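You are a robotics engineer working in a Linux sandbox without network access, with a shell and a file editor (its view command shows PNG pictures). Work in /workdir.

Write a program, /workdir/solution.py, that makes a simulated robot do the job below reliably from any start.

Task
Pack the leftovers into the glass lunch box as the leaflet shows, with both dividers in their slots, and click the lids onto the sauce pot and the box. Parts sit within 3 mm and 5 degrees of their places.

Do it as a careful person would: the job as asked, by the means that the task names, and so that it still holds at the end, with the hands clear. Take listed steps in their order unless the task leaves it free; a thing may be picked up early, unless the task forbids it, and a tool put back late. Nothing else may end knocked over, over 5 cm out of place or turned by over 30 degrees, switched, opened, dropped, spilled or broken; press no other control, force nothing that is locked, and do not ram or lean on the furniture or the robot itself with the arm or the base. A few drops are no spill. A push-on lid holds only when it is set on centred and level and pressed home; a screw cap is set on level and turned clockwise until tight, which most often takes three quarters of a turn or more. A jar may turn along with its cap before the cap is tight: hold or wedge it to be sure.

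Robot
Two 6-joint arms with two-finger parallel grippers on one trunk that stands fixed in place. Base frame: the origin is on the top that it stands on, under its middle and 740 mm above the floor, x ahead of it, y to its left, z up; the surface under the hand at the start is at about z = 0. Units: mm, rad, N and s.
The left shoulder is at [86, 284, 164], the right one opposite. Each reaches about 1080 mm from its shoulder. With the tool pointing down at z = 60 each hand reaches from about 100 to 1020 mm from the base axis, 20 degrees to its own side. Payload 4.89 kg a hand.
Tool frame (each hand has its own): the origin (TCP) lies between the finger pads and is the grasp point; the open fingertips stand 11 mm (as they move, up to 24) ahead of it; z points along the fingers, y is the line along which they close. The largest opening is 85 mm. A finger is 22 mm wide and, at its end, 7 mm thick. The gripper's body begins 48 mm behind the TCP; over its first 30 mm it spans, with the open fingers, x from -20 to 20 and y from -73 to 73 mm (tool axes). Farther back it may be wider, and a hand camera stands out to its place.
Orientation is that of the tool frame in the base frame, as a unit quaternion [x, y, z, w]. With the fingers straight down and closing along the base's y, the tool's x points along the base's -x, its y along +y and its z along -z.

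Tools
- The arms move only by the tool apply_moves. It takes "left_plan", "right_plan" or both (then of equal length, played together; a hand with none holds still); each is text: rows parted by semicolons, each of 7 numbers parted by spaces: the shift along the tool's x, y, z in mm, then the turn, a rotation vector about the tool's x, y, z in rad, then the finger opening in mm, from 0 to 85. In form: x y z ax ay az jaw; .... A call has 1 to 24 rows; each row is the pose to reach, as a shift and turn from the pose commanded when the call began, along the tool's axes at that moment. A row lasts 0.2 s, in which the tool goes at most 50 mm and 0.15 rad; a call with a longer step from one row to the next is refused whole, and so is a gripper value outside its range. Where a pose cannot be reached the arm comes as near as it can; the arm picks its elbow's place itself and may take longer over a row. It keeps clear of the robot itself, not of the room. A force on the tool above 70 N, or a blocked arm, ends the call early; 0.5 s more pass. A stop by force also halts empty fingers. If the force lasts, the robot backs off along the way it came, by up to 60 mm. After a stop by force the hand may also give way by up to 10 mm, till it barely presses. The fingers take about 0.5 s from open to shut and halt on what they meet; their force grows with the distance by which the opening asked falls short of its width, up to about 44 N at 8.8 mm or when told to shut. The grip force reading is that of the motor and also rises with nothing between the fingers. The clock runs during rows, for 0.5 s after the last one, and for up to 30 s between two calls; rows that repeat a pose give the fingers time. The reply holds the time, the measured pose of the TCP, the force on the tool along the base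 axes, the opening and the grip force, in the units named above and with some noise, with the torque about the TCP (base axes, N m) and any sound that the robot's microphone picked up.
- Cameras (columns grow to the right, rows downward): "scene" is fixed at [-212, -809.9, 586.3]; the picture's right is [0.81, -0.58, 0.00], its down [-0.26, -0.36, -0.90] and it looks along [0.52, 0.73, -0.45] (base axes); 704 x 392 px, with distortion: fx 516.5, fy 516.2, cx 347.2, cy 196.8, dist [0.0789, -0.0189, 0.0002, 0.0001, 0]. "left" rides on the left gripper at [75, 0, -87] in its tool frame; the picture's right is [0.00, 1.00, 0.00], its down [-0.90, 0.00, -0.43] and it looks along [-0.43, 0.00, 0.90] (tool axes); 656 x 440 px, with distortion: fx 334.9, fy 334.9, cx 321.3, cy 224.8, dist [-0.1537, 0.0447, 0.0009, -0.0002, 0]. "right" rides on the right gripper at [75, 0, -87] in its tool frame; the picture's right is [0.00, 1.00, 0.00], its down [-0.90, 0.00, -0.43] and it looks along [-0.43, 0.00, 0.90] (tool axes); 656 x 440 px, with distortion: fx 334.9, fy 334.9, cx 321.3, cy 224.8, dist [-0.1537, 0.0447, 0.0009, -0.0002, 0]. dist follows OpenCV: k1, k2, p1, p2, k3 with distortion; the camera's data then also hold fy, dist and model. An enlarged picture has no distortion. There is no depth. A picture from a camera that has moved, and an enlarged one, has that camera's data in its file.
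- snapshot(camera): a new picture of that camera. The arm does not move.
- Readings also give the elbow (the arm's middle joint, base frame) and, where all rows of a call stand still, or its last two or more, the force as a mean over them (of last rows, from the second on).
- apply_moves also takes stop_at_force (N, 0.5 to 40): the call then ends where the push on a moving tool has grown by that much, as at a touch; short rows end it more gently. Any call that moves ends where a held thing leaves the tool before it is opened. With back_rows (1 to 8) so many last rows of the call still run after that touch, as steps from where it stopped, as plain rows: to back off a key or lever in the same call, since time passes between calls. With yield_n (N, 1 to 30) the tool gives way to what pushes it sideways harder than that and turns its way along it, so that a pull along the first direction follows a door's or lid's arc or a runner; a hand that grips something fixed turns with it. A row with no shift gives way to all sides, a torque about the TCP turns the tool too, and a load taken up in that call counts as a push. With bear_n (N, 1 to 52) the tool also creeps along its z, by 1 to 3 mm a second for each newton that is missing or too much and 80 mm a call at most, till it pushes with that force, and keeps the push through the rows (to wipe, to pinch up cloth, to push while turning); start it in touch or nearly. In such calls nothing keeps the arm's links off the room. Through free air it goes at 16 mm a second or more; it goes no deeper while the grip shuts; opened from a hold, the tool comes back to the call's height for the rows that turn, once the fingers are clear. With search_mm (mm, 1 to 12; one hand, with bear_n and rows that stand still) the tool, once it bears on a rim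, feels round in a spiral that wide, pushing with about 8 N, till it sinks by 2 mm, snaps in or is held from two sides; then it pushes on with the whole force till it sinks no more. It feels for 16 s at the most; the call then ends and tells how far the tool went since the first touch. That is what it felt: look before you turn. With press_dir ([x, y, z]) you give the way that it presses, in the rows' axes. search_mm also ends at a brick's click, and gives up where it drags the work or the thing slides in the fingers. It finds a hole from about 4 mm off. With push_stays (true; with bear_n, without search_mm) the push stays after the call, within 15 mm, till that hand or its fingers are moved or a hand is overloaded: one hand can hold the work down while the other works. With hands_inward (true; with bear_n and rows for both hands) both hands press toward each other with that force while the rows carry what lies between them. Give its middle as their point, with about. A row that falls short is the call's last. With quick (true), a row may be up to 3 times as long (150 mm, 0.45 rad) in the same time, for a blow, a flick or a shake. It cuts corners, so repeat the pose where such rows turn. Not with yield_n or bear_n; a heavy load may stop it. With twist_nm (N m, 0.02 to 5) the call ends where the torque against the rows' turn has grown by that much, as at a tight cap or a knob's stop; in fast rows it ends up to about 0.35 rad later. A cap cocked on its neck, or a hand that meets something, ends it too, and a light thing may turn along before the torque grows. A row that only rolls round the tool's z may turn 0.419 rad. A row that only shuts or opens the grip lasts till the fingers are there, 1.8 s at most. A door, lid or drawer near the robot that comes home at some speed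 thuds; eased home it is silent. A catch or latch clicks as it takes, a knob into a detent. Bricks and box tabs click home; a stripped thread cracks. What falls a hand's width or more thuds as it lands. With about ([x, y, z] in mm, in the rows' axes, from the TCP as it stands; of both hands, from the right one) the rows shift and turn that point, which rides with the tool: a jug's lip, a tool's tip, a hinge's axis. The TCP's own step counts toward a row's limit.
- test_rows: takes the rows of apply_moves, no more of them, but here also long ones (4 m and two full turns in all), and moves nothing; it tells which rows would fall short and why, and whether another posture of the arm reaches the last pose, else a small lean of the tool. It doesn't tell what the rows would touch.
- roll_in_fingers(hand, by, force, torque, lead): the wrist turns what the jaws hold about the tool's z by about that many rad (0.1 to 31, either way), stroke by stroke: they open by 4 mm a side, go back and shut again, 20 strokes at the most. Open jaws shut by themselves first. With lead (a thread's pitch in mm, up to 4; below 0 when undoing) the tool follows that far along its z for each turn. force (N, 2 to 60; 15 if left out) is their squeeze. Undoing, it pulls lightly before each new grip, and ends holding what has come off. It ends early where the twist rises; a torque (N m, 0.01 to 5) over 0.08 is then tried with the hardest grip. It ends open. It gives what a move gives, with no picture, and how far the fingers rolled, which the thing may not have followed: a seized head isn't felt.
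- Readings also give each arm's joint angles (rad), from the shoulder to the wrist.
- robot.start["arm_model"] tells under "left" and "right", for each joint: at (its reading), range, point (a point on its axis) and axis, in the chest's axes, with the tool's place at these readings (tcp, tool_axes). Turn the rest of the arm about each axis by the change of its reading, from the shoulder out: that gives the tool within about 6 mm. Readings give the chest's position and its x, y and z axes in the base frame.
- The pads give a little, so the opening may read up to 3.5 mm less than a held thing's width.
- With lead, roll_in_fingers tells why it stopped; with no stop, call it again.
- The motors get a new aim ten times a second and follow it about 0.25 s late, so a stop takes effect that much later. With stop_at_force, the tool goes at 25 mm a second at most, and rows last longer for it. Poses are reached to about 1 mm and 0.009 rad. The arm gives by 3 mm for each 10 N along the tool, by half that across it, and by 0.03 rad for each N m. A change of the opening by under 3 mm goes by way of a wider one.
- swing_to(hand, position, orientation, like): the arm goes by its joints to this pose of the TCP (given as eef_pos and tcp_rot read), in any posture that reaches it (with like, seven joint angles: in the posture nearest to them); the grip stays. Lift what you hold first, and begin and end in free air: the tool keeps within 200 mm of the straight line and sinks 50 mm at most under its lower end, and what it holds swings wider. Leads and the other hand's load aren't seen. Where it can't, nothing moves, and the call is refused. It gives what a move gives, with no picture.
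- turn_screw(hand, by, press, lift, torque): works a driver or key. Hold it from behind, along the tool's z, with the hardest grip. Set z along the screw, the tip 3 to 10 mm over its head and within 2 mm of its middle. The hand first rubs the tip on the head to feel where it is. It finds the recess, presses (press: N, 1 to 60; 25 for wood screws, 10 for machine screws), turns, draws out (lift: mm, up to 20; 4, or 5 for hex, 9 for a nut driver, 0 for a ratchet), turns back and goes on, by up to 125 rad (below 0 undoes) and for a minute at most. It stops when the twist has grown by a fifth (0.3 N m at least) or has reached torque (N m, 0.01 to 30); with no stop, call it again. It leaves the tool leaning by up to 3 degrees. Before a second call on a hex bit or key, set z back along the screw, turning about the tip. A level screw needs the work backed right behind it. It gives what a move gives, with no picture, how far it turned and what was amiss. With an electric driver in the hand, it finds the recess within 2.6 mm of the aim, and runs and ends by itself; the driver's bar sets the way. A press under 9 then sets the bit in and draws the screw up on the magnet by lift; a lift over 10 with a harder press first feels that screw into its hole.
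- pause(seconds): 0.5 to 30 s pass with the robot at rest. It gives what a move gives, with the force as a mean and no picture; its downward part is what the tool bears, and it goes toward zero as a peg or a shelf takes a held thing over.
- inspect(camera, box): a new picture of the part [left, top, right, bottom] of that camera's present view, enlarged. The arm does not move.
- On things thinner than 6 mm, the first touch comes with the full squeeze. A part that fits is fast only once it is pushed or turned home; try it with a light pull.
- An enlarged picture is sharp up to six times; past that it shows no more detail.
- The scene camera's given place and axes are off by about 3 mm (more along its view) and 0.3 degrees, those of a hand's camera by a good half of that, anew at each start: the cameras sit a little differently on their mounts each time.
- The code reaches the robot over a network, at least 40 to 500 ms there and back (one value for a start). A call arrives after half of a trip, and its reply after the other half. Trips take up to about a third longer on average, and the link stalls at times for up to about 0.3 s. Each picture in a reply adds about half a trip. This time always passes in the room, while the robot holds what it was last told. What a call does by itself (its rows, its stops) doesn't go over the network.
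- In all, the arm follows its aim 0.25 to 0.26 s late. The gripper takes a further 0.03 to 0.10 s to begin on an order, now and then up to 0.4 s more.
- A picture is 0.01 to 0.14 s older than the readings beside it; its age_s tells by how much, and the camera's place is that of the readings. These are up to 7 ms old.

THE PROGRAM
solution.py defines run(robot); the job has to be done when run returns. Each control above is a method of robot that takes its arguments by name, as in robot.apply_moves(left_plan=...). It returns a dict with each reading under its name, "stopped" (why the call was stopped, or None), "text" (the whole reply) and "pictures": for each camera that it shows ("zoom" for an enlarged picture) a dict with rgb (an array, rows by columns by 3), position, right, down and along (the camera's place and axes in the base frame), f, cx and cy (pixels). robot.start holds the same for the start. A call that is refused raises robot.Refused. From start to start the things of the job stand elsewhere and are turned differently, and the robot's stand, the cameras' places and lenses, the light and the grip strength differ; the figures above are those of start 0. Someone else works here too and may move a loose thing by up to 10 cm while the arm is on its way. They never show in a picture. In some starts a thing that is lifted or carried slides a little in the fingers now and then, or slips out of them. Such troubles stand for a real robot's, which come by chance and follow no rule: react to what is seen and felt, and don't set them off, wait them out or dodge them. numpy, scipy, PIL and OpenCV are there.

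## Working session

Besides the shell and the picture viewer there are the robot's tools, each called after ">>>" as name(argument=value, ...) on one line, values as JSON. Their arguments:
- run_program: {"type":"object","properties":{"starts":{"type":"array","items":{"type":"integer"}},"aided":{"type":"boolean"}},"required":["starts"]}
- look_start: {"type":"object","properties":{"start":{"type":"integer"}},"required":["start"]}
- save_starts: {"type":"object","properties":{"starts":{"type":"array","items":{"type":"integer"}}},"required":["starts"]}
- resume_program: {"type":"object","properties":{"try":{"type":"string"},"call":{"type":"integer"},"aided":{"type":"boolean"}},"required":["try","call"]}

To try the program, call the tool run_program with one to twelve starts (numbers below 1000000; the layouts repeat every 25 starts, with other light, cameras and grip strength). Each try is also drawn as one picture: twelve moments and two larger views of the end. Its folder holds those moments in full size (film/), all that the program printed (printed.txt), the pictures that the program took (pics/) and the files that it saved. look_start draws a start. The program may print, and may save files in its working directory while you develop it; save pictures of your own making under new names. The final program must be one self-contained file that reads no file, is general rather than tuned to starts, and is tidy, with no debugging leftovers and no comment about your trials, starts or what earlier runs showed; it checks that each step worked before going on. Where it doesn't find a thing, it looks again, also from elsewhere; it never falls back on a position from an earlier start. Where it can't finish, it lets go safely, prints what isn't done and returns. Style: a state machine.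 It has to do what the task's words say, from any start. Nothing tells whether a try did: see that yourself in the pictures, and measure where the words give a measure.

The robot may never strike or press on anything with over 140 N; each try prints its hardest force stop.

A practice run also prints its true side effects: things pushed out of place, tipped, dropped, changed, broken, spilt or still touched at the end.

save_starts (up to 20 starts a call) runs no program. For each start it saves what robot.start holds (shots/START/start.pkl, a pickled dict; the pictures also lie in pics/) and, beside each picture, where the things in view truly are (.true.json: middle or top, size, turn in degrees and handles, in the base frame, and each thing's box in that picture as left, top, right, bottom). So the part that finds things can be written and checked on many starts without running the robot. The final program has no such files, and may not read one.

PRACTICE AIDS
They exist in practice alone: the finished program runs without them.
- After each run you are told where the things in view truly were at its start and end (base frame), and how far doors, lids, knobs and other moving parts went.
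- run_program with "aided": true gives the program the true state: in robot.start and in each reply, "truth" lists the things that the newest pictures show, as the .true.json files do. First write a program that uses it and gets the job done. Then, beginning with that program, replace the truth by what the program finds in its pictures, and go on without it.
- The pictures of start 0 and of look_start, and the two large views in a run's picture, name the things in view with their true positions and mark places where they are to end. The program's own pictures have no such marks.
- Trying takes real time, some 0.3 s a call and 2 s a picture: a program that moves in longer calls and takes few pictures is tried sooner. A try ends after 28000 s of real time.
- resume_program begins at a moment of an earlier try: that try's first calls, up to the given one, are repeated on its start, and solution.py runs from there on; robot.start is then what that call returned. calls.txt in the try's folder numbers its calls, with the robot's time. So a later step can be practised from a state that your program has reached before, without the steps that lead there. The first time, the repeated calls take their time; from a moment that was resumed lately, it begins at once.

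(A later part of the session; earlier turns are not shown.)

```bash
cd /workdir; cat src/1_geometry.py src/2_vision.py
```

```text
"""Packs the leftovers into the glass lunch box as the leaflet shows, and clicks both lids on.

Lengths are in mm, angles in rad, forces in N. A pose is a 4 x 4 matrix, in the base frame unless said otherwise.
"""
import collections
import enum
import functools
import itertools
import re

import cv2
import numpy as np
from scipy import ndimage
from scipy.optimize import least_squares
from scipy.spatial import ConvexHull
from scipy.spatial.transform import Rotation

DEG = np.pi / 180


class Trouble(Exception):
    """A step did not go as planned."""


# ---------------------------------------------------------------------------------------------- frames

def frame(position=(0, 0, 0), axes=np.eye(3)):
    position, axes = np.asarray(position, float), np.asarray(axes, float)
    pose = np.zeros(np.broadcast_shapes(position.shape[:-1], axes.shape[:-2]) + (4, 4))
    pose[..., :3, :3], pose[..., :3, 3], pose[..., 3, 3] = axes, position, 1
    return pose


def shift(x=0, y=0, z=0):
    return frame((x, y, z))


def turn(axis, angle):
    return frame(axes=Rotation.from_euler(axis, angle).as_matrix())


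def twist(change):
    """The pose made of a shift and a rotation vector."""
    return frame(change[..., :3], Rotation.from_rotvec(change[..., 3:]).as_matrix())


def untwist(pose):
    return np.concatenate([pose[..., :3, 3], Rotation.from_matrix(pose[..., :3, :3]).as_rotvec()], -1)


def inverse(pose):
    return np.linalg.inv(pose)


def mapped(pose, points):
    """Points carried by one pose or by each of a stack of poses."""
    return np.asarray(points, float) @ np.swapaxes(pose[..., :3, :3], -1, -2) + pose[..., None, :3, 3]


def displaced(pose, change, axes=np.eye(3)):
    """The pose shifted, and turned about its own origin, along the given axes."""
    spin = Rotation.from_rotvec(change[..., 3:] @ axes.T).as_matrix()
    return frame(pose[..., :3, 3] + change[..., :3] @ axes.T, spin @ pose[..., :3, :3])


def length(vectors):
    return np.sqrt(np.sum(np.square(vectors), axis=-1))


def unit(vectors):
    return vectors / np.maximum(length(vectors), 1e-9)[..., None]


def apart(first, second):
    return length(first[..., :3, 3] - second[..., :3, 3])


def heading(vector):
    return np.arctan2(vector[..., 1], vector[..., 0])


def tilt(pose):
    return np.arccos(np.clip(pose[2, 2], -1, 1))


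def level(pose, height):
    """The pose set upright at the given height."""
    return shift(*pose[:2, 3], height) @ turn("z", heading(pose[:3, 1]) - 90 * DEG)


def pointing_down(yaw, pitch=0):
    """Tool axes: at yaw 0 the camera is on the robot's side of the hand; pitch leans the fingers toward it."""
    return turn("z", yaw) @ turn("y", np.pi + pitch)


class Solid:
    """A block with rounded upright edges, given by its pose and half sizes."""

    def __init__(self, pose, half, rounding=0):
        self.pose, self.half, self.rounding = pose, np.asarray(half, float), rounding

    @classmethod
    def spanning(cls, x, y, z, rounding=0):
        ends = np.array([x, y, z], float)
        return cls(frame(ends.mean(1)), np.ptp(ends, axis=1) / 2, rounding)

    @classmethod
    def bar(cls, start, end, half_x, half_y, rounding=0):
        start, end = np.asarray(start, float), np.asarray(end, float)
        along = unit(end - start)
        across = unit(np.cross(along, (1, 1e-3, 0)))
        axes = np.column_stack([np.cross(across, along), across, along])
        return cls(frame((start + end) / 2, axes), (half_x, half_y, length(end - start) / 2), rounding)

    def carried(self, pose):
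        return type(self)(pose @ self.pose, self.half, self.rounding)

    def local(self, points):
        return (points - self.pose[:3, 3]) @ self.pose[:3, :3]

    def distance(self, points):
        """Signed distance of the points from the surface."""
        beyond = np.abs(self.local(points)) - self.half
        flat = beyond[..., :2] + self.rounding
        side = length(np.maximum(flat, 0)) + np.minimum(flat.max(-1), 0) - self.rounding
        end = beyond[..., 2]
        return np.hypot(np.maximum(side, 0), np.maximum(end, 0)) + np.minimum(np.maximum(side, end), 0)

    def hides(self, eye, points, margin):
        """Whether the block lies between the eye and each point."""
        start = self.local(eye)
        way = self.local(points) - start + 1e-9
        first, second = (-self.half - margin - start) / way, (self.half + margin - start) / way
        enter, leave = np.minimum(first, second).max(-1), np.maximum(first, second).min(-1)
        return (enter < leave) & (enter < 1) & (enter > 0)

    def skin(self, spacing, edges_only=False):
        """Points on the surface."""
        ticks = [np.linspace(-half, half, int(np.ceil(2 * half / spacing)) + 1) for half in self.half]
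        points = np.array(list(itertools.product(*ticks)))
        points = points[np.isclose(np.abs(points), self.half).sum(1) > edges_only]
        core = np.clip(points[:, :2], self.rounding - self.half[:2], self.half[:2] - self.rounding)
        out = points[:, :2] - core
        points[:, :2] = core + unit(out) * np.minimum(length(out), self.rounding)[:, None]
        return mapped(self.pose, points)


class Sphere(Solid):
    """A ball whose radius is the rounding."""

    def distance(self, points):
        return length(points - self.pose[:3, 3]) - self.rounding

    def hides(self, eye, points, margin):
        share = np.clip((points - eye) @ (self.pose[:3, 3] - eye) / length(points - eye) ** 2, 0, 1)
        return self.distance(eye + share[:, None] * (points - eye)) < margin + 1


# ---------------------------------------------------------------------------------------------- things

class Colour(enum.IntEnum):
    PLAIN, OTHER, GLASS, TEAL, RED, YELLOW, BROWN, WOOD = range(8)


def rings(*levels):
    """Corner points of level rounded rectangles, each given as half length, half width, corner radius, height."""
    points = []
    for half_x, half_y, radius, z in levels:
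        for quarter, signs in enumerate([(1, 1), (-1, 1), (-1, -1), (1, -1)]):
            middle = np.multiply(signs, (half_x - radius, half_y - radius))
            for angle in (quarter + np.linspace(0, 1, 9 if radius > 5 else 4)) * np.pi / 2:
                points.append([*(middle + radius * np.array([np.cos(angle), np.sin(angle)])), z])
    return np.array(points)[np.unique(np.round(points, 3), axis=0, return_index=True)[1]]


def discs(*levels):
    return rings(*[(radius, radius, radius, z) for radius, z in levels])


def slab(half_x, half_y, radius, heights, bevels):
    """Corner points of a block with rounded edges; heights and bevels are those of its bottom and top."""
    steps = [(bevel * (1 - np.cos(angle)), height + way * bevel * (1 - np.sin(angle)))
             for height, bevel, way in zip(heights, bevels, (1, -1)) for angle in np.linspace(0, np.pi / 2, 4)]
    return rings(*[(half_x - inset, half_y - inset, radius - inset, z) for inset, z in steps])


class Kind:
    """Looks and bulk of a sort of thing, in a frame at its middle.

    hulls are its coloured convex parts, seen only through the window if it has one; solids are what it fills;
    rest is the height of its middle over what it stands on; twins are the turns that leave it unchanged, and
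    a round kind is also unchanged by any turn about its z axis.
    """

    def __init__(self, name, colour, hulls, solids, rest, twins=(), is_round=False, window=None):
        self.name, self.colour, self.hulls, self.solids, self.rest = name, colour, hulls, solids, rest
        self.is_round, self.window = is_round, window
        self.twins = turn("z", np.arange(0, 360, 10) * DEG) if is_round else np.stack([np.eye(4), *twins])
        self.radius = max(length(solid.skin(50)[:, :2]).max() for solid in solids)

    def underside(self, pose):
        return min(solid.carried(pose).skin(12)[:, 2].min() for solid in self.solids)

    def patches(self):
        """Evenly spread points on the coloured surface, and their normals scaled by the area they stand for."""
        shells = [ConvexHull(hull) for hull in self.hulls]
        corners = np.concatenate([shell.points[shell.simplices] for shell in shells])
        normals = np.concatenate([shell.equations[:, :3] for shell in shells])
        areas = length(np.cross(corners[:, 1] - corners[:, 0], corners[:, 2] - corners[:, 0])) / 2
        dice = np.random.default_rng(0)
        faces = dice.choice(len(areas), 4000, p=areas / areas.sum())
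        points = np.einsum("nk,nkd->nd", dice.dirichlet(np.ones(3), len(faces)), corners[faces])
        features = np.hstack([points, normals[faces] * self.radius / 4])
        chosen, gaps, owner = [], np.full(len(faces), np.inf), np.zeros(len(faces), int)
        for index in range(160):
            chosen.append(gaps.argmax())
            new_gaps = length(features - features[chosen[-1]])
            owner[new_gaps < gaps], gaps = index, np.minimum(gaps, new_gaps)
        middles = np.array([points[owner == index].mean(0) for index in range(len(chosen))])
        return middles, normals[faces[chosen]] * (np.bincount(owner) * areas.sum() / len(faces))[:, None]


HALF_TURNS = [turn(axis, np.pi) for axis in "zxy"]
STANCES = [np.eye(4), turn("y", 90 * DEG)]
SHEET = shift(x=-96) @ turn("y", -62 * DEG)
BOX_FLOOR, BOX_RIM, PLATE_WELL, RACK_SLOT = 6, 60, 5, 24

BOX = Kind("lunch box", Colour.GLASS, [slab(96, 64, 12, (-30, 30), (5, 1.8))],
           [Solid.spanning((-92, 92), (-60, 60), (-30, -24))]
           + [Solid.spanning((92 * s, 96 * s), (-60, 60), (-30, 30)) for s in (1, -1)]
           + [Solid.spanning((-92, 92), (60 * s, 64 * s), (-30, 30)) for s in (1, -1)],
           30, HALF_TURNS[:1])
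BOX_LID = Kind("box lid", Colour.TEAL, [slab(100, 68, 15.5, (-20.5, -6.5), (3, 2.3))],
               [Solid.spanning((-100, 100), (-68, 68), (-20.5, -6.5), 15),
                Solid.spanning((-42, 42), (-7, 7), (-6.5, 20.5))], 20.5, HALF_TURNS[:1])
DIVIDER = Kind("divider", Colour.TEAL, [slab(2, 58.8, 1.2, (-24.5, 24.5), (1.2, 1.2))],
               [Solid(np.eye(4), (2, 59, 24.5))], 24.5, HALF_TURNS)
CORNBREAD = Kind("cornbread", Colour.YELLOW, [slab(20, 38, 4, (-17, 17), (4, 4))],
                 [Solid(np.eye(4), (20, 38, 17))], 17, HALF_TURNS)
MEATBALL = Kind("meatball", Colour.BROWN,
                [discs(*[(16.5 * np.cos(a), 15.7 * np.sin(a)) for a in np.linspace(-80, 80, 9) * DEG])],
                [Sphere(np.eye(4), (16.8, 16.8, 16), 16.8)], 16, is_round=True)
POT = Kind("sauce pot", Colour.RED, [discs((20.3, 12), (20.3, 12.2))], [Solid(np.eye(4), (22, 22, 18), 22)], 18,
           is_round=True, window=discs((20.2, 18.2)))
POT_LID = Kind("pot lid", Colour.RED, [slab(25, 25, 25, (-5.5, 5.5), (0.8, 0.8))],
               [Solid(np.eye(4), (25, 25, 5.5), 25)], 5.5, is_round=True)
BLOCK = Kind("drying block", Colour.WOOD, [rings((45, 35, 2, -12), (45, 35, 2, -6), (33, 35, 2, 10))],
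             [Solid.spanning((-45, 45), (-35, 35), (-12, -6))]
             + [Solid.spanning((15 * s, 33 * s), (-35, 35), (-6, 12)) for s in (1, -1)], 12, HALF_TURNS[:1])
FULL_BLOCK = Kind("drying block with both dividers", Colour.TEAL,
                  [DIVIDER.hulls[0] + (RACK_SLOT * s, 0, 18.5) for s in (1, -1)], BLOCK.solids, 12)
PLATE = Kind("plate", Colour.PLAIN, [],
             [Solid.spanning((-90, 90), (-90, 90), (-9.5, -4.5), 90)]
             + [rim.carried(turn("z", angle)) for angle in np.arange(0, 360, 18) * DEG
                for rim in (Solid(shift(100.5), (4.5, 16, 9.5)),
                            Solid(shift(92, 0, 0.5) @ turn("y", -45 * DEG), (10, 15, 3.5)))], 9.5)
LEAFLET = Kind("leaflet", Colour.TEAL,
               [mapped(SHEET @ shift(up, left), rings((high, wide, 4, 0), (high, wide, 4, 0.2)))
                for up, left, high, wide in [(50, 135, 22, 32), (59, 0, 29, 44), (48, -136, 35, 50)]],
               [Solid(SHEET @ shift(150, 0, -2), (152, 212, 3)),
                Solid.bar((45, 0, 265), (96, 0, 0), 3, 212)], 0)


class Thing:
    """One thing on the table, with its pose as last seen, or None. If it has fallen it may lie any way up."""

    def __init__(self, kind):
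        self.kind, self.pose = kind, None
        self.fallen = False

    def solids(self):
        return [] if self.pose is None else [solid.carried(self.pose) for solid in self.kind.solids]


# ---------------------------------------------------------------------------------------------- the hand's shape

CAMERA = shift(75, 0, -87) @ turn("y", -0.443) @ turn("z", 90 * DEG)


def fingertip(gap):
    """How far the fingertips stand ahead of the TCP."""
    return np.interp(gap, (15, 34, 50, 76, 85), (23.8, 22.7, 20.3, 14, 10.7))


def finger_solids(gap):
    tip, inner = fingertip(gap), gap / 2
    knee = (0, np.interp(gap, (0, 85), (55, 63)), np.interp(gap, (0, 85), (-62, -86)))
    finger = [Solid.spanning((-11, 11), (inner, inner + 7), (tip - 38, tip)),
              Solid.spanning((-7, 7), (inner + 7, inner + 13), (tip - 38, tip - 6.5)),
              Solid.spanning((-7, 7), (inner + 7, inner + 22), (tip - 45, tip - 40)),
              Solid.bar((0, inner + 24, tip - 45), knee, 13, 7),
              Solid.bar((0, inner + 8, tip - 42), (0, 13, -77), 19.5, 6)]
    return finger + [solid.carried(HALF_TURNS[0]) for solid in finger]


def hand_solids(gap):
    return finger_solids(gap) + [Solid.spanning((-38, 38), (-42, 42), (-142, -66), 25),
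                                 Solid.spanning((-62, -30), (-20, 20), (-142, -95)),
                                 Solid.spanning((35, 105), (-25, 25), (-125, -80))]


@functools.lru_cache(maxsize=None)
def hand_skin(gap, fine=False):
    """Points on the hand; if fine, they lie so close along the fingers' edges that no wall fits between them."""
    edges = [solid.skin(2, edges_only=True) for solid in finger_solids(gap) if fine]
    return np.concatenate([solid.skin(16) for solid in hand_solids(gap)] + edges)


# ---------------------------------------------------------------------------------------------- seeing

TABLE_X, TABLE_Y = np.arange(-30, 720, 5), np.arange(-555, 720, 5)
HUES = {Colour.GLASS: (135, 205, 0.042), Colour.TEAL: (150, 188, 0.2), Colour.RED: (-25, 13, 0.1),
        Colour.BROWN: (13, 40, 0.17), Colour.WOOD: (40, 78, 0.2), Colour.YELLOW: (45, 78, 0.48)}
TINTS = {Colour.GLASS: (-1, 0.6, 0.4), Colour.TEAL: (-1, 0.6, 0.4), Colour.RED: (1, -1.4, 0.4),
         Colour.YELLOW: (0.7, 0.3, -1), Colour.BROWN: (1, -0.4, -0.6)}
COOL, WARM = (Colour.GLASS, Colour.TEAL), (Colour.RED, Colour.YELLOW, Colour.BROWN, Colour.WOOD)
ROUGHNESS = {MEATBALL: 1.0, CORNBREAD: 0.5}


class Eye:
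    """What is learnt about a hand's camera: how it sits on its mount and how it renders the plain table."""

    def __init__(self):
        self.offset, self.cast = np.eye(4), np.ones(3, np.float32)

    def balance(self, views):
        spots = np.array(list(itertools.product(range(150, 500, 8), range(-400, 400, 8), [0])), float)
        samples = np.concatenate([view.sample(view.rgb, spots)[view.sample(view.clear, spots) > 0] for view in views])
< truncated lines 330-394 >
...s hue, which glare leaves as it is."""
        rgb = self.rgb / self.eye.cast
        rgb = np.where(np.ptp(rgb, axis=2, keepdims=True) < 16, cv2.blur(rgb, (3, 3)), rgb)
        hue = (np.arctan2(rgb[..., 1] - rgb[..., 2], rgb[..., 0] - rgb[..., 1]) / DEG + 90) % 360 - 90
        value = rgb.max(2)
        strength = np.ptp(rgb, axis=2) / (value + 8)
        colours = np.full(hue.shape, Colour.PLAIN, np.uint8)
        colours[(value < 0.3 * np.percentile(value[self.clear > 0], 80)) | (strength > 0.2)] = Colour.OTHER
        for colour, (lowest, highest, least) in HUES.items():
            colours[(hue > lowest) & (hue <= highest) & (strength > least)] = colour
        return colours

    def evidence(self, colour):
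        """Per pixel: 1 for that colour, -1 for background, near 0 for what might hide it."""
        weights = np.full(len(Colour), -0.1, np.float32)
        weights[[Colour.PLAIN, Colour.GLASS]] = -1
        weights[colour] = 1
        return cv2.blur(weights[self.colours], (3, 3)) * self.unclaimed


def silhouettes(view, kind, pose):
    """The convex outlines that bound a thing's colour in a view: corner pixels, corners in the room, side normals."""
    outlines = []
    for part in [kind.hulls[0]] + ([] if kind.window is None else [kind.window]):
        points = mapped(pose, part)
        pixels = view.project(points)
        order = cv2.convexHull(pixels.astype(np.float32), returnPoints=False)[:, 0]
        sides = np.roll(pixels[order], -1, axis=0) - pixels[order]
        outlines.append((pixels[order], points[order], unit(sides[:, ::-1] * (1, -1))))
    return outlines


def beyond(outlines, pixels):
    """How many pixels each point lies outside the outlines."""
    return np.max([(pixels @ normals.T - np.sum(corners * normals, 1)).max(1) for corners, _, normals in outlines], 0)


class Trace:
    """The edge points of a thing that a view shows within reach of where a pose puts them."""

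    def __init__(self, view, kind, pose, reach, screens):
        self.view, self.kind, self.pixels, self.weights, self.expected = view, kind, np.zeros((0, 2)), 1, 0
        self.scale = view.depth(pose[:3, 3]) / view.focal
        if view.depth(mapped(pose, kind.hulls[0])).min() < 20:
            return
        outlines = silhouettes(view, kind, pose)
        points, normals = (np.concatenate(part) for part in zip(*map(self.stations, outlines)))
        keep = (view.sample(view.clear, points) > 0) & (beyond(outlines, view.project(points)) < 0.2)
        for solid in [*view.screens, *screens]:
            keep &= ~solid.hides(view.pose[:3, 3], points, 0.5)
        if keep.any():
            self.scan(view.project(points[keep]), normals[keep], min(max(reach / self.scale, 2.5), 80))

    @staticmethod
    def stations(outline):
        corners, points, normals = outline
        ends = np.concatenate([[0], np.cumsum(length(np.roll(corners, -1, axis=0) - corners))])
        count = int(np.clip(ends[-1] / 2, 24, 240))
        place = np.interp((np.arange(count) + 0.5) / count * ends[-1], ends, np.arange(len(ends)))
        side = np.minimum(place.astype(int), len(corners) - 1)
        return points[side] + (np.roll(points, -1, axis=0) - points)[side] * (place - side)[:, None], normals[side]

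    def scan(self, starts, normals, reach):
        view, colour = self.view, self.kind.colour
        steps = np.arange(-round(2 * reach) - 8, round(2 * reach) + 9) / 2
        lines = (starts[:, None] + normals[:, None] * steps[:, None]).astype(np.float32)
        aside = normals[:, None, ::-1].astype(np.float32) * np.float32((1, -1))

        def along(image):
            image = image.astype(np.float32)
            return np.mean([cv2.remap(image, lines + k * aside, None, cv2.INTER_LINEAR) for k in (-1, 0, 1)], 0)

        rgb = along(view.rgb) / view.eye.cast
        tint = rgb @ TINTS[colour]
        strength = ndimage.uniform_filter1d(tint / (rgb.max(2) + 8), 3)
        member = along(np.isin(view.colours, COOL if colour in COOL else colour))
        inner = ndimage.maximum_filter1d(strength * (member > 0.6), 9, origin=4)
        outer = ndimage.minimum_filter1d(strength, 9, origin=-4)
        slope = -ndimage.gaussian_filter1d(strength, 1.2, order=1)
        peak = (slope >= np.roll(slope, 1, 1)) & (slope > np.roll(slope, -1, 1)) & (np.abs(steps) <= reach)
        ends = (inner - outer > (0.035 if colour is Colour.GLASS else 0.08)) & (outer < 0.6 * inner)
        merit = slope * (peak & ends & (along(view.clear) > 0.99)) * np.exp(-0.5 * (steps / reach) ** 2)
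        rows = np.flatnonzero(merit.max(1) > 0)
        best = merit[rows].argmax(1)
        across = tint[rows[:, None], best[:, None] + np.arange(-3, 6)]
        filled = (across - across[:, -1:]) / np.maximum(across[:, :1] - across[:, -1:], 1)
        offsets = steps[best] - 1.9 + np.clip(filled, 0, 1).sum(1) / 2
        self.pixels = starts[rows] + normals[rows] * offsets[:, None]
        self.weights = 0.5 / np.sqrt(1 + np.sum(normals[rows] @ normals[rows].T > 0.9, axis=1) / 8)
        bare = along(view.colours == colour)[:, np.abs(steps + 2.5) <= 0.5].min(1) < 0.3
        bare[rows] = False
        self.expected = len(rows) + np.count_nonzero(bare)

    def misfit(self, pose):
        """Distances of the edge points from the outline, in units of their usual scatter."""
        if not len(self.pixels):
            return np.zeros(0)
        scatter = np.hypot(0.4, max(ROUGHNESS.get(self.kind, 0), self.view.slack) / self.scale)
        return beyond(silhouettes(self.view, self.kind, pose), self.pixels) / scatter

    def residuals(self, pose):
        """The points along one side err together, so they share their weight."""
        return self.weights * tempered(self.misfit(pose))


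def tempered(misfit):
    """Residuals whose squares sum to a loss that allows for outliers."""
    return 2 * np.sign(misfit) * np.sqrt(np.log1p(misfit ** 2 / 4))


def refine(kind, guess, views, doubt, screens=(), axes=np.eye(3), reach=10):
    """Fits a thing's outline to the views. doubt holds the spreads of its shifts and turns along the axes.

    Returns the pose and the share of the visible outline that agrees with it, or None if too little is visible.
    """
    doubt = np.asarray(doubt, float)
    basis = np.diag(doubt)[doubt > 0]
    change = np.zeros(len(basis))

    def pose_at(values):
        return displaced(guess, values @ basis, axes)

    for span in (reach, reach / 2, 2.5, 2):
        traces = [Trace(view, kind, pose_at(change), span + ROUGHNESS.get(kind, 0), screens) for view in views]
        if sum(trace.expected for trace in traces) < 16:
            return guess, None

        def residuals(values):
            pose = pose_at(values)
            return np.concatenate([tempered(values), *(trace.residuals(pose) for trace in traces)])

        change = least_squares(residuals, change, method="lm", max_nfev=100, xtol=1e-4, ftol=1e-4).x
    agreeing = sum(np.count_nonzero(np.abs(trace.misfit(pose_at(change))) < 2.5) for trace in traces)
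    return pose_at(change), agreeing / sum(trace.expected for trace in traces)


class Search:
    """Looks for the pose in which a kind of thing covers most of its colour in the views.

    It looks all over the table, or within reach of a pose.
    """

    def __init__(self, kind, views, around=np.eye(4), reach=np.inf):
        self.kind, self.views, self.around, self.reach = kind, views, around, reach
        self.maps = [view.evidence(kind.colour) for view in views]
        self.dice = np.random.default_rng(0)

    def cover(self, poses):
        """For each pose, the areas of its silhouettes that fall on its colour and on background."""
        points, normals = self.kind.patches
        points, normals = mapped(poses, points), normals @ np.swapaxes(poses[:, :3, :3], 1, 2)
        hit, miss = np.zeros((2, len(poses)))
        for view, evidence in zip(self.views, self.maps):
            if view.sample(view.clear, points[::8, ::8]).any():
                depth = np.maximum(view.depth(points), 20)
                facing = np.abs(np.einsum("nmd,nmd->nm", normals, points - view.pose[:3, 3]))
                votes = view.sample(evidence, points) * facing / depth ** 3 * depth.mean() ** 2 / 2
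                hit, miss = hit + np.maximum(votes, 0).sum(1), miss - np.minimum(votes, 0).sum(1)
        return hit, miss

    def seeds(self, count=5):
        """The places where the views agree best on the colour."""
        points, normals = self.kind.patches
        middle = points.mean(0)
        grid = np.stack(np.meshgrid(TABLE_X, TABLE_Y, [self.kind.rest + middle[2]], indexing="ij"), -1)[:, :, 0]
        votes = sum(np.maximum(view.sample(evidence, grid), -0.2) for view, evidence in zip(self.views, self.maps))
        votes = ndimage.gaussian_filter(np.maximum(votes, 0), np.sqrt(length(normals).sum()) / 40)
        votes[length(grid - self.around[:3, 3]) > self.reach] = 0
        peaks = np.argwhere((votes == ndimage.maximum_filter(votes, 7)) & (votes > 0.1))
        peaks = sorted(map(tuple, peaks), key=lambda peak: -votes[peak])[:count]
        return [frame(grid[peak] - middle) for peak in peaks]

    def anneal(self, poses, spread, rounds):
        spread = np.asarray(spread, float)
        for _ in range(rounds):
            hit, miss = self.cover(poses)
            elite = poses[np.argsort(miss - hit)[:16]]
            spread = spread * 0.08 ** (1 / rounds)
            offspring = displaced(np.repeat(elite, 8, axis=0), self.dice.normal(size=(8 * len(elite), 6)) * spread)
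            poses = np.concatenate([elite, offspring])
        return poses[0]

    def scattered(self, pose, spread, count):
        return displaced(pose, self.dice.uniform(-1, 1, (count, 6)) * spread)

    def candidates(self, any_way_up):
        size = self.kind.radius
        for seed in self.seeds():
            if self.kind is LEAFLET:
                yield self.anneal(self.scattered(seed, (25, 180, 0, 0, 0, 0.2), 600), (10, 15, 0, 0, 0, 0.06), 8)
                continue
            rise = 3 * (any_way_up or self.kind in (MEATBALL, CORNBREAD))
            for stance in STANCES[:1 + any_way_up]:
                racked = self.kind is DIVIDER and stance is STANCES[0]
                start = shift(*seed[:2, 3], BOX_FLOOR * racked - self.kind.underside(stance)) @ stance
                yield self.anneal(self.scattered(start, (size / 4 + 12 * any_way_up,) * 2 + (0, 0, 0, np.pi), 400),
                                  (size / 6, size / 6, rise, 0, 0, 0.2), 8)
            if any_way_up:
                poses = self.scattered(shift(z=15) @ seed, (size / 2, size / 2, 35, 0, 0, 0), 2000)
                poses[:, :3, :3] = Rotation.random(len(poses), self.dice).as_matrix()
                yield self.anneal(poses, (size / 5, size / 5, size / 4, 0.3, 0.3, 0.3), 20)

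    def best(self, any_way_up=False):
        """The most convincing poses, best first."""
        typical = length(self.kind.patches[1]).sum() / 4
        rated = []
        for pose in self.candidates(any_way_up):
            (hit,), (miss,) = self.cover(pose[None])
            if hit > 0.5 * typical and hit > 2 * miss:
                rated.append((hit - miss, pose))
            log('   cand', self.kind.name, pose[:3, 3].round(), round(hit / typical, 2), round(miss / typical, 2), level=2)  #D
        rated.sort(key=lambda entry: -entry[0])
        return [pose for merit, pose in rated if merit > 0.8 * rated[0][0]]


def table_map(view, image, height, xs, ys):
    """An image of a view laid onto a level plane, with the mask of where that is valid."""
    grid = np.stack(np.meshgrid(xs, ys, [height], indexing="ij"), -1)[:, :, 0]
    pixels = view.project(grid).astype(np.float32)
    valid = cv2.erode(view.sample(view.unclaimed, grid), np.ones((5, 5), np.uint8))
    return cv2.remap(image, pixels, None, cv2.INTER_LINEAR), valid


def find_plate(views):
    """The plate is as pale as the table, so it is found by the circle of its rim."""
    xs, ys = np.arange(-60, 760, 2.), np.arange(-600, 760, 2.)
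    around = np.stack(np.meshgrid(*[np.arange(-112, 113, 2.)] * 2, indexing="ij"), -1)
    rim = np.exp(-0.5 * ((length(around) - 105) / 1.5) ** 2)
    rim = rim / rim.sum() * np.exp(2j * heading(around))
    edges, seen = 0, 0
    for view in views:
        shade, valid = table_map(view, np.log(view.rgb[..., 1] + 4), 2 * PLATE.rest, xs, ys)
        slope = np.gradient(shade, axis=0) + 1j * np.gradient(shade, axis=1)
        edges, seen = edges + valid * slope ** 2 / (np.abs(slope) ** 2 + 0.02 ** 2), seen + valid
    edges = edges / np.maximum(seen, 2)
    votes = cv2.filter2D(edges.real, -1, rim.real) + cv2.filter2D(edges.imag, -1, rim.imag)
    row, column = np.unravel_index(votes.argmax(), votes.shape)
    log('   plate', votes.max().round(2), level=2)  #D
    return shift(xs[row], ys[column], PLATE.rest) if votes.max() > 0.3 else None


def find_wall(views, facing, extent):
    """The wall behind the table's edge in a direction, found by the dark seam along that edge."""
    outward, sideways = np.arange(480, 900, 2.), np.arange(*extent, 4.)
    best, wall = 0.01, None
    for yaw in facing + np.arange(-6, 6.1, 0.5) * DEG:
        grid = mapped(turn("z", yaw), np.stack(np.meshgrid(outward, sideways, [0], indexing="ij"), -1)[:, :, 0])
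        fall, seen = 0, 0
        for view in views:
            shade = np.log(view.sample(view.rgb[..., 2], grid) + 4)
            valid = cv2.erode(view.sample(view.unclaimed, grid), np.ones((7, 1), np.uint8))
            fall = fall + (valid * np.clip(-ndimage.gaussian_filter1d(shade, 1, axis=0, order=1), -0.04, 0.04)).sum(1)
            seen = seen + valid.sum(1)
        fall = fall / np.maximum(seen, 100)
        if fall.max() > best:
            best, wall = fall.max(), turn("z", yaw) @ shift(outward[fall.argmax()])
    log('   wall', round(best, 3), wall is not None and (length(wall[:3, 3]), heading(wall[:3, 0]) / DEG), level=2)  #D
    return None if wall is None else Solid(wall @ shift(200), (200, 2000, 2000))


def calibrate(eyes, box_pose, views, screens):
    """Finds how the cameras sit on their mounts, and where the box is, from views of it from several sides."""
    spread = np.array([1.4, 1.4, 2.8, 0.0025, 0.0025, 0.0025])
    values = np.zeros(3 + 6 * len(eyes))

    def adopt(values):
        for eye, error in zip(eyes, values[3:].reshape(-1, 6)):
            eye.offset = twist(error * spread)
        return displaced(box_pose, np.array([5 * values[0], 5 * values[1], 0, 0, 0, 0.05 * values[2]]))

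    for reach in (8, 3, 2):
        traces = [Trace(view, BOX, adopt(values), reach, screens) for view in views]

        def residuals(values):
            pose = adopt(values)
            return np.concatenate([values, *(trace.residuals(pose) for trace in traces)])

        values = least_squares(residuals, values, method="lm", max_nfev=200, xtol=1e-4, ftol=1e-5).x
    return adopt(values)
```

```bash
cd /workdir; sed -n 15,90p src/2_vision.py; cat src/3_motion.py
```

```text
    def __init__(self):
        self.offset, self.cast = np.eye(4), np.ones(3, np.float32)

    def balance(self, views):
        spots = np.array(list(itertools.product(range(150, 500, 8), range(-400, 400, 8), [0])), float)
        samples = np.concatenate([view.sample(view.rgb, spots)[view.sample(view.clear, spots) > 0] for view in views])
        shades = np.log((samples + 4) / (samples[:, 1:2] + 4))
        middle = np.median(shades, axis=0)
        for reach in (0.06, 0.04, 0.04):
            middle = np.median(shades[length(shades - middle) < reach], axis=0)
        self.cast = np.exp(middle).astype(np.float32)


class View:
    """One picture freed of its lens distortion. screens are the parts of the robot that may hide things in it."""

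    def __init__(self, picture, eye, screens):
        self.eye, self.screens, self.focal = eye, screens, picture["f"]
        axes = np.column_stack([picture["right"], picture["down"], picture["along"]])
        self.mount = frame(picture["position"], Rotation.from_matrix(axes).as_matrix())
        border = np.array([48, 32]) * ("dist" in picture)
        column, row = picture["cx"] - 0.5, picture["cy"] - 0.5
        self.centre = (column, row) + border
        lens = np.array([[self.focal, 0, column], [0, picture.get("fy", self.focal), row], [0, 0, 1]])
        ideal = np.array([[self.focal, 0, self.centre[0]], [0, self.focal, self.centre[1]], [0, 0, 1]])
        raw = np.asarray(picture["rgb"], np.float32)
        size = tuple(int(side) for side in raw.shape[1::-1] + 2 * border)
        warp = cv2.initUndistortRectifyMap(lens, np.asarray(picture.get("dist", np.zeros(5)), float), None, ideal,
                                           size, cv2.CV_32FC1)
        self.rgb = cv2.GaussianBlur(cv2.remap(raw, *warp, cv2.INTER_LINEAR), (0, 0), 0.7)
        inside = cv2.remap(np.ones(raw.shape[:2], np.uint8), *warp, cv2.INTER_NEAREST)
        self.clear = cv2.erode(inside, np.ones((7, 7), np.uint8), borderValue=0)
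        for solid in screens:
            self.blank(self.clear, solid.skin(60), 6)
        self.unclaimed, self.slack = self.clear.copy(), 0.25

    @property
    def pose(self):
        return self.mount @ self.eye.offset

    def depth(self, points):
        return (points - self.pose[:3, 3]) @ self.pose[:3, 2]

    def project(self, points):
        seen = (points - self.pose[:3, 3]) @ self.pose[:3, :3]
        return self.centre + self.focal * seen[..., :2] / np.maximum(seen[..., 2:], 1)

    def sample(self, image, points):
        """The image's pixels at points in the room; the border's pixels for points out of view."""
        pixels = np.clip(self.project(points) + 0.5, 0, np.array(image.shape[1::-1]) - 1).astype(int)
        return image[pixels[..., 1], pixels[..., 0]]

    def blank(self, mask, points, margin):
        points = points[self.depth(points) > 20]
        if len(points) > 2:
            outline = cv2.convexHull(np.round(self.project(points)).astype(np.int32))
            cv2.fillConvexPoly(mask, outline, 0)
            cv2.polylines(mask, [outline], True, 0, 2 * margin)

    def claim(self, thing):
        """Marks the pixels of a thing as explained, so that nothing else is found in them."""
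        if thing.kind is LEAFLET:
            self.blank(self.unclaimed, thing.solids()[0].skin(60), 2)
            return
        unlike = self.unclaimed & np.isin(self.colours, WARM if thing.kind.colour in COOL else Colour.TEAL)
        self.blank(self.unclaimed, mapped(thing.pose, thing.kind.hulls[0]), 2)
        self.unclaimed |= unlike

    def colours(self):
        """Each pixel's colour, told by its hue, which glare leaves as it is."""
        rgb = self.rgb / self.eye.cast
        rgb = np.where(np.ptp(rgb, axis=2, keepdims=True) < 16, cv2.blur(rgb, (3, 3)), rgb)
        hue = (np.arctan2(rgb[..., 1] - rgb[..., 2], rgb[..., 0] - rgb[..., 1]) / DEG + 90) % 360 - 90
        value = rgb.max(2)
        strength = np.ptp(rgb, axis=2) / (value + 8)
# ---------------------------------------------------------------------------------------------- moving

UPPER_ARM, FOREARM, WRIST, HAND = 425, 392, 100, 242
SHOULDER_INSET, ELBOW_INSET, HAND_INSET, FOOT_RADIUS = 138, 7, 134, 105
UP = np.array([0., 0, 1])
TABLE = Solid.spanning((-500, 1000), (-1000, 1000), (-200, 0))
STAND = [Solid.spanning((-54, 54), (-54, 54), (0, 90), 54), Solid.spanning((-118, 78), (-38, 38), (85, 108)),
         Solid.bar((0, 0, 100), (-200, 0, 920), 18, 18, 18)]


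def raised(pose, height):
    return shift(z=height) @ pose


def backed(tool, distance):
    return tool @ shift(z=-distance)


def straight(start, end, step):
    """Poses from after start up to end, no more than a row apart."""
    change = untwist(inverse(start) @ end)
    count = max(1, int(np.ceil(max(length(change[:3]) / step, length(change[3:]) / 0.13))))
    return start @ twist(np.outer(np.arange(1, count + 1) / count, change))


def distance_from_segment(points, start, end):
    way = (end - start)[:, None]
    offset = points - start[:, None]
    share = np.clip(np.sum(offset * way, -1) / np.sum(way * way, -1), 0, 1)
    return length(offset - share[..., None] * way)


def room(points, radii, solids, ample=60.):
    """For each of a stack of sphere sets, its least distance from the solids, counted up to what is ample."""
    least, radii = np.full(len(points), ample), np.broadcast_to(radii, points.shape[:2])
    margin = ample + radii.max()
    low, high = points.min((0, 1)), points.max((0, 1))
    for solid in solids:
        middle, reach = solid.pose[:3, 3], np.abs(solid.pose[:3, :3]) @ solid.half + margin
        if np.all(middle + reach > low) and np.all(middle - reach < high):
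            near = np.logical_and.reduce([np.abs(points[..., k] - middle[k]) < reach[k] for k in range(3)])
            np.minimum.at(least, np.nonzero(near)[0], solid.distance(points[near]) - radii[near])
    return least


class Rig:
    """The robot, its two arms and its latest readings."""

    def __init__(self, robot):
        self.robot, self.reading, self.sounds = robot, robot.start, ""
        self.arms = left, right = Arm(self, "left", 1), Arm(self, "right", -1)
        left.other, right.other = right, left

    def move(self, **order):
        self.reading = self.robot.apply_moves(**order)
        self.sounds += str(self.reading.get("heard", ""))
        log_move(self, order)  #D
        return self.reading["stopped"]


class Arm:
    """One arm with its hand and camera.

    load is the thing it holds, and grip that thing's pose in the tool frame; post is where it waits and watches.
    """

    def __init__(self, rig, name, side):
        self.rig, self.name, self.side, self.eye = rig, name, side, Eye()
        model = rig.reading["arm_model"][name]
        self.base = np.add(model["point"][0], rig.reading["chest position"])
        self.foot = Solid.bar(self.base * (1, 1, 0), self.base + 70 * UP, *[FOOT_RADIUS] * 3)
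        self.limits = np.delete(model["range"], 2, axis=0)
        self.jaw = min(self.gap, 85)
        self.other = self.load = self.grip = self.width = self.post = None
        self.watching = False

    @property
    def tool(self):
        reading = self.rig.reading
        return frame(reading[self.name + "_eef_pos"], Rotation.from_quat(reading[self.name + "_tcp_rot"]).as_matrix())

    @property
    def gap(self):
        return self.rig.reading[self.name + "_finger_gap"]

    @property
    def force(self):
        return np.array(self.rig.reading.get(self.name + "_mean force", self.rig.reading[self.name + "_force"]))

    def holding(self):
        """Whether the fingers stand on something as wide as they were meant to grip."""
        return max(self.jaw + 1, self.width - 5.5) < self.gap < self.width + 4

    # -- kinematics

    def wrist_axes(self, position, pointing):
        """The wrist's middle, the arm's outward and leftward directions, and the axis of the last joint but one."""
        hub = position - HAND * pointing
        reach = np.maximum(length((hub - self.base)[..., :2]), HAND_INSET)
        bearing = heading(hub - self.base) + self.side * np.arcsin(HAND_INSET / reach)
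        outward = np.stack([np.cos(bearing), np.sin(bearing), 0 * bearing], -1)
        leftward = np.cross(UP, outward)
        return hub, outward, leftward, unit(np.cross(pointing, leftward))

    def posture(self, tools):
        """For a stack of tool poses: the joint angles, and the links as start, end and radius."""
        pointing = tools[:, :3, 2]
        hub, outward, leftward, axis = self.wrist_axes(tools[:, :3, 3], pointing)
        wrist = hub - WRIST * axis
        ahead, above = np.sum((wrist - self.base) * outward, -1), wrist[:, 2] - self.base[2]
        stretch = (ahead ** 2 + above ** 2 - UPPER_ARM ** 2 - FOREARM ** 2) / (2 * UPPER_ARM * FOREARM)
        bend = np.arccos(np.clip(stretch, -1, 1))
        lean = np.arctan2(ahead, above) - np.arctan2(FOREARM * np.sin(bend), UPPER_ARM + FOREARM * np.cos(bend))
        droop = np.arctan2(-axis[:, 2], np.sum(axis * outward, -1))
        sway = np.arcsin(np.clip(np.sum(pointing * leftward, -1), -1, 1))
        roll = np.arctan2(-np.sum(tools[:, :3, 0] * np.cross(axis, pointing), -1), -np.sum(tools[:, :3, 0] * axis, -1))
        joints = np.column_stack([-self.side * heading(outward), lean, bend, lean + bend - droop,
                                  np.pi / 2 + self.side * sway, self.side * roll])
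        inward = -self.side * leftward
        elbow = self.base + UPPER_ARM * (np.sin(lean)[:, None] * outward + np.cos(lean)[:, None] * UP)
        forearm_end = wrist - (HAND_INSET - ELBOW_INSET) * inward
        return joints, [(self.base + SHOULDER_INSET * inward, elbow + SHOULDER_INSET * inward, 56),
                        (elbow + SHOULDER_INSET * inward, elbow + ELBOW_INSET * inward, 58),
                        (elbow + ELBOW_INSET * inward, forearm_end, 42),
                        (forearm_end - 20 * inward, wrist, 42), (wrist - 20 * axis, hub, 42),
                        (hub - 20 * pointing, hub + 100 * pointing, 42)]

    def roll(self, tool):
        return self.posture(tool[None])[0][0, 5]

    def solids(self, tool=None):
        """The arm from its foot to its fingers, as it stands or with the tool at the given pose."""
        tool, foot = self.tool if tool is None else tool, self.base * (1, 1, 0)
        links = [(start[0], end[0], radius) for start, end, radius in self.posture(tool[None])[1]]
        bars = [(foot, self.base * (1, 1, 0.25), 76), (foot, self.base + 70 * UP, 62),
                (self.base, self.base + 1.5 * (links[0][0] - self.base), 62)]
        bars += [(start - radius * unit(end - start), end + radius * unit(end - start), radius)
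                 for start, end, radius in links]
        return ([Solid.bar(start, end, radius, radius, radius) for start, end, radius in bars]
                + [solid.carried(tool) for solid in hand_solids(self.gap)])

    def arm_room(self, tools, solids):
        """For each tool pose, how far the links stay from the solids and the hand from the arm; -99 if out of reach."""
        joints, links = self.posture(tools)
        spheres = [(start + share * (end - start), radius) for start, end, radius in links
                   for share in np.linspace(0, 1, int(length(end - start)[0] / 40) + 2)]
        centres, radii = np.stack([centre for centre, _ in spheres], 1), np.array([radius for _, radius in spheres])
        least = np.minimum(room(centres, radii, solids), (centres[..., 2] - radii).min(1))
        hand = np.concatenate([mapped(tools, [(0, 0, -10), (0, 35, -65), (0, -35, -65), (72, 0, -100)]),
                               centres[:, -10:]], 1)
        base = np.broadcast_to(self.base, (len(tools), 3))
        for start, end, radius in [(base * (1, 1, 0), base, 70), (base, links[0][0], 72), links[0]]:
            least = np.minimum(least, distance_from_segment(hand, start, end).min(1) - radius - 42)
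        bent = np.abs(joints[:, 4] - np.pi / 2) < 70 * DEG
        inside = np.all((joints > self.limits[:, 0] + 0.1) & (joints < self.limits[:, 1] - 0.1), axis=1)
        return np.where(inside & bent, least, -99)

    def free_room(self, tools, solids):
        """Like arm_room, for the whole arm with its open hand and its load."""
        least = np.minimum(self.arm_room(tools, solids), room(mapped(tools, hand_skin(85)), 0, solids))
        if self.load:
            points = np.concatenate([solid.skin(25) for solid in self.load.kind.solids])
            least = np.minimum(least, room(mapped(tools @ self.grip, points), 0, [*solids, self.foot, TABLE]))
        return least

    def sweep(self, start, end, step):
        """Poses along the straight line from start to end that roll the wrist the way its range allows."""
        first, last = self.roll(start), self.roll(end)
        count = max(1, int(np.ceil(apart(start, end) / step)))
        while True:
            share = np.linspace(0, 1, count + 1)[:, None]
            position = start[:3, 3] + share * (end[:3, 3] - start[:3, 3])
            pointing = unit(start[:3, 2] + share * (end[:3, 2] - start[:3, 2]))
            axis, roll = self.wrist_axes(position, pointing)[3], self.side * (first + share * (last - first))
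            front = -axis * np.cos(roll) - np.cross(axis, pointing) * np.sin(roll)
            poses = frame(position, np.stack([front, np.cross(pointing, front), pointing], -1))
            widest = length(untwist(inverse(poses[:-1]) @ poses[1:])[:, 3:]).max()
            if widest < 0.135 or count > 200:
                return poses[1:]
            count = int(np.ceil(count * widest / 0.13))

    def route(self, goal, solids):
        """The corners of a clear way to the goal, or None."""
        start = self.tool
        needed = min(10, *(self.free_room(np.stack([start, goal]), solids) - 2))

        def clear(poses):
            astray = np.min([length((poses - end)[:, :2, 3]) for end in (start, goal)], 0) > 3
            return np.all(self.free_room(poses, solids) >= np.where(astray, max(needed, 4), needed))

        halfway = self.sweep(start, goal, 20)
        halfway = halfway[len(halfway) // 2]
        heights = [max(start[2, 3], goal[2, 3]) + extra for extra in (0, 70, 170)]
        detours = [[]] + [[frame((x, self.side * y, max(heights[0], z)), halfway[:3, :3])]
                          for z in (0, 320) for x, y in ((360, 230), (440, 330), (300, 60))]
        ways = [[goal]] + [[raised(start, height - start[2, 3]), *detour, raised(goal, height - goal[2, 3]), goal]
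                           for detour in detours for height in heights] + [[*detour, goal] for detour in detours[1:]]
        for way in ways:
            if all(clear(self.sweep(a, b, 20)) for a, b in zip([start, *way], way)):
                return way
        return None

    # -- orders

    def rows(self, poses, jaw):
        changes = untwist(inverse(self.tool) @ poses)
        for before, spin in zip(changes[:, 3:], changes[1:, 3:]):
            if length(spin - before) > np.pi:
                spin -= 2 * np.pi * unit(spin)
        return {self.name + "_plan": "; ".join(" ".join(f"{v:.4f}" for v in (*change, jaw)) for change in changes)}

    def can_reach(self, tools):
        """Whether the robot itself agrees that the tool can go through these poses."""
        way = self.sweep(self.tool, tools[0], 45)
        way = way[np.linspace(0, len(way) - 1, min(len(way), 10)).astype(int)]
        verdict = self.rig.robot.test_rows(**self.rows(np.concatenate([way, tools]), self.jaw))["text"]
        log('   test', verdict[:260])  #D
        short = re.search(r"would fall short: row ([\d, ]+)", verdict)
        return not short or max(map(int, re.findall(r"\d+", short.group(1)))) < len(way)

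    def send(self, poses, jaw=None, **options):
        """Moves the tool through the poses. Returns whether a touch ended the move."""
        self.jaw, self.watching = self.jaw if jaw is None else jaw, False
        for batch in np.array_split(poses, np.ceil(len(poses) / 21)):
            if apart(self.tool, batch[0]) > 49:
                raise Trouble(f"the {self.name} arm fell short")
            stopped = self.rig.move(**self.rows(batch, self.jaw), **options)
            if self.load:
                self.load.pose = self.tool @ self.grip
            if stopped and "as much as was asked" in stopped:
                return True
            if stopped:
                raise Trouble(stopped)
        return False

    def travel(self, goal, solids, jaw=None):
        """Goes to the goal through free air."""
        way = self.route(goal, solids + self.other.solids())
        if way is None:
            raise Trouble(f"the {self.name} arm has no clear way")
        poses = [self.sweep(a, b, 32 if self.load else 42) for a, b in zip([self.tool, *way], way)]
        self.send(np.concatenate([*poses, [goal]]), jaw)
        if apart(self.tool, goal) > 10:
            raise Trouble(f"the {self.name} arm fell short")

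    def slide(self, goal, step=20, jaw=None):
        self.send(np.concatenate([straight(self.tool, goal, step), [goal]]), jaw)

    def settle(self, goal, within=0.45):
        """Takes out what the last move left between the tool and the goal."""
        for _ in range(4):
            error = untwist(inverse(goal) @ self.tool)
            if length(error * (1, 1, 0.3, 40, 40, 50)) < within:
                return
            self.slide(goal)

    def feel(self, goal, step=5, force=4):
        """Goes straight toward the goal. Returns whether it touched something on the way."""
        return self.send(straight(self.tool, goal, step), stop_at_force=force)

    def set_jaw(self, jaw):
        self.send(np.stack([self.tool] * 3), jaw)

    def look(self, around=None):
        """A picture from the hand's camera, enlarged around the given points if there are any."""
        screens = [solid.carried(self.tool) for solid in finger_solids(self.gap)]
        screens += STAND + self.solids()[:4] + self.other.solids()
        if around is None:
            picture = self.rig.robot.snapshot(camera=self.name)["pictures"][self.name]
        else:
            lens = self.rig.robot.start["pictures"][self.name]
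            seen = mapped(inverse(self.tool @ CAMERA), around)
            pixels = (lens["cx"], lens["cy"]) + lens["f"] * seen[:, :2] / seen[:, 2:]
            size = np.array(lens["rgb"].shape[1::-1])
            half = size * np.clip((np.ptp(pixels, axis=0) / size).max() * 0.6, 0.14, 0.5)
            middle = np.clip((pixels.min(0) + pixels.max(0)) / 2, half, size - half)
            box = [int(edge) for edge in (*(middle - half), *(middle + half))]
            picture = self.rig.robot.inspect(camera=self.name, box=box)["pictures"]["zoom"]
        log_picture(self, picture, screens)  #D
        return View(picture, self.eye, screens)
```

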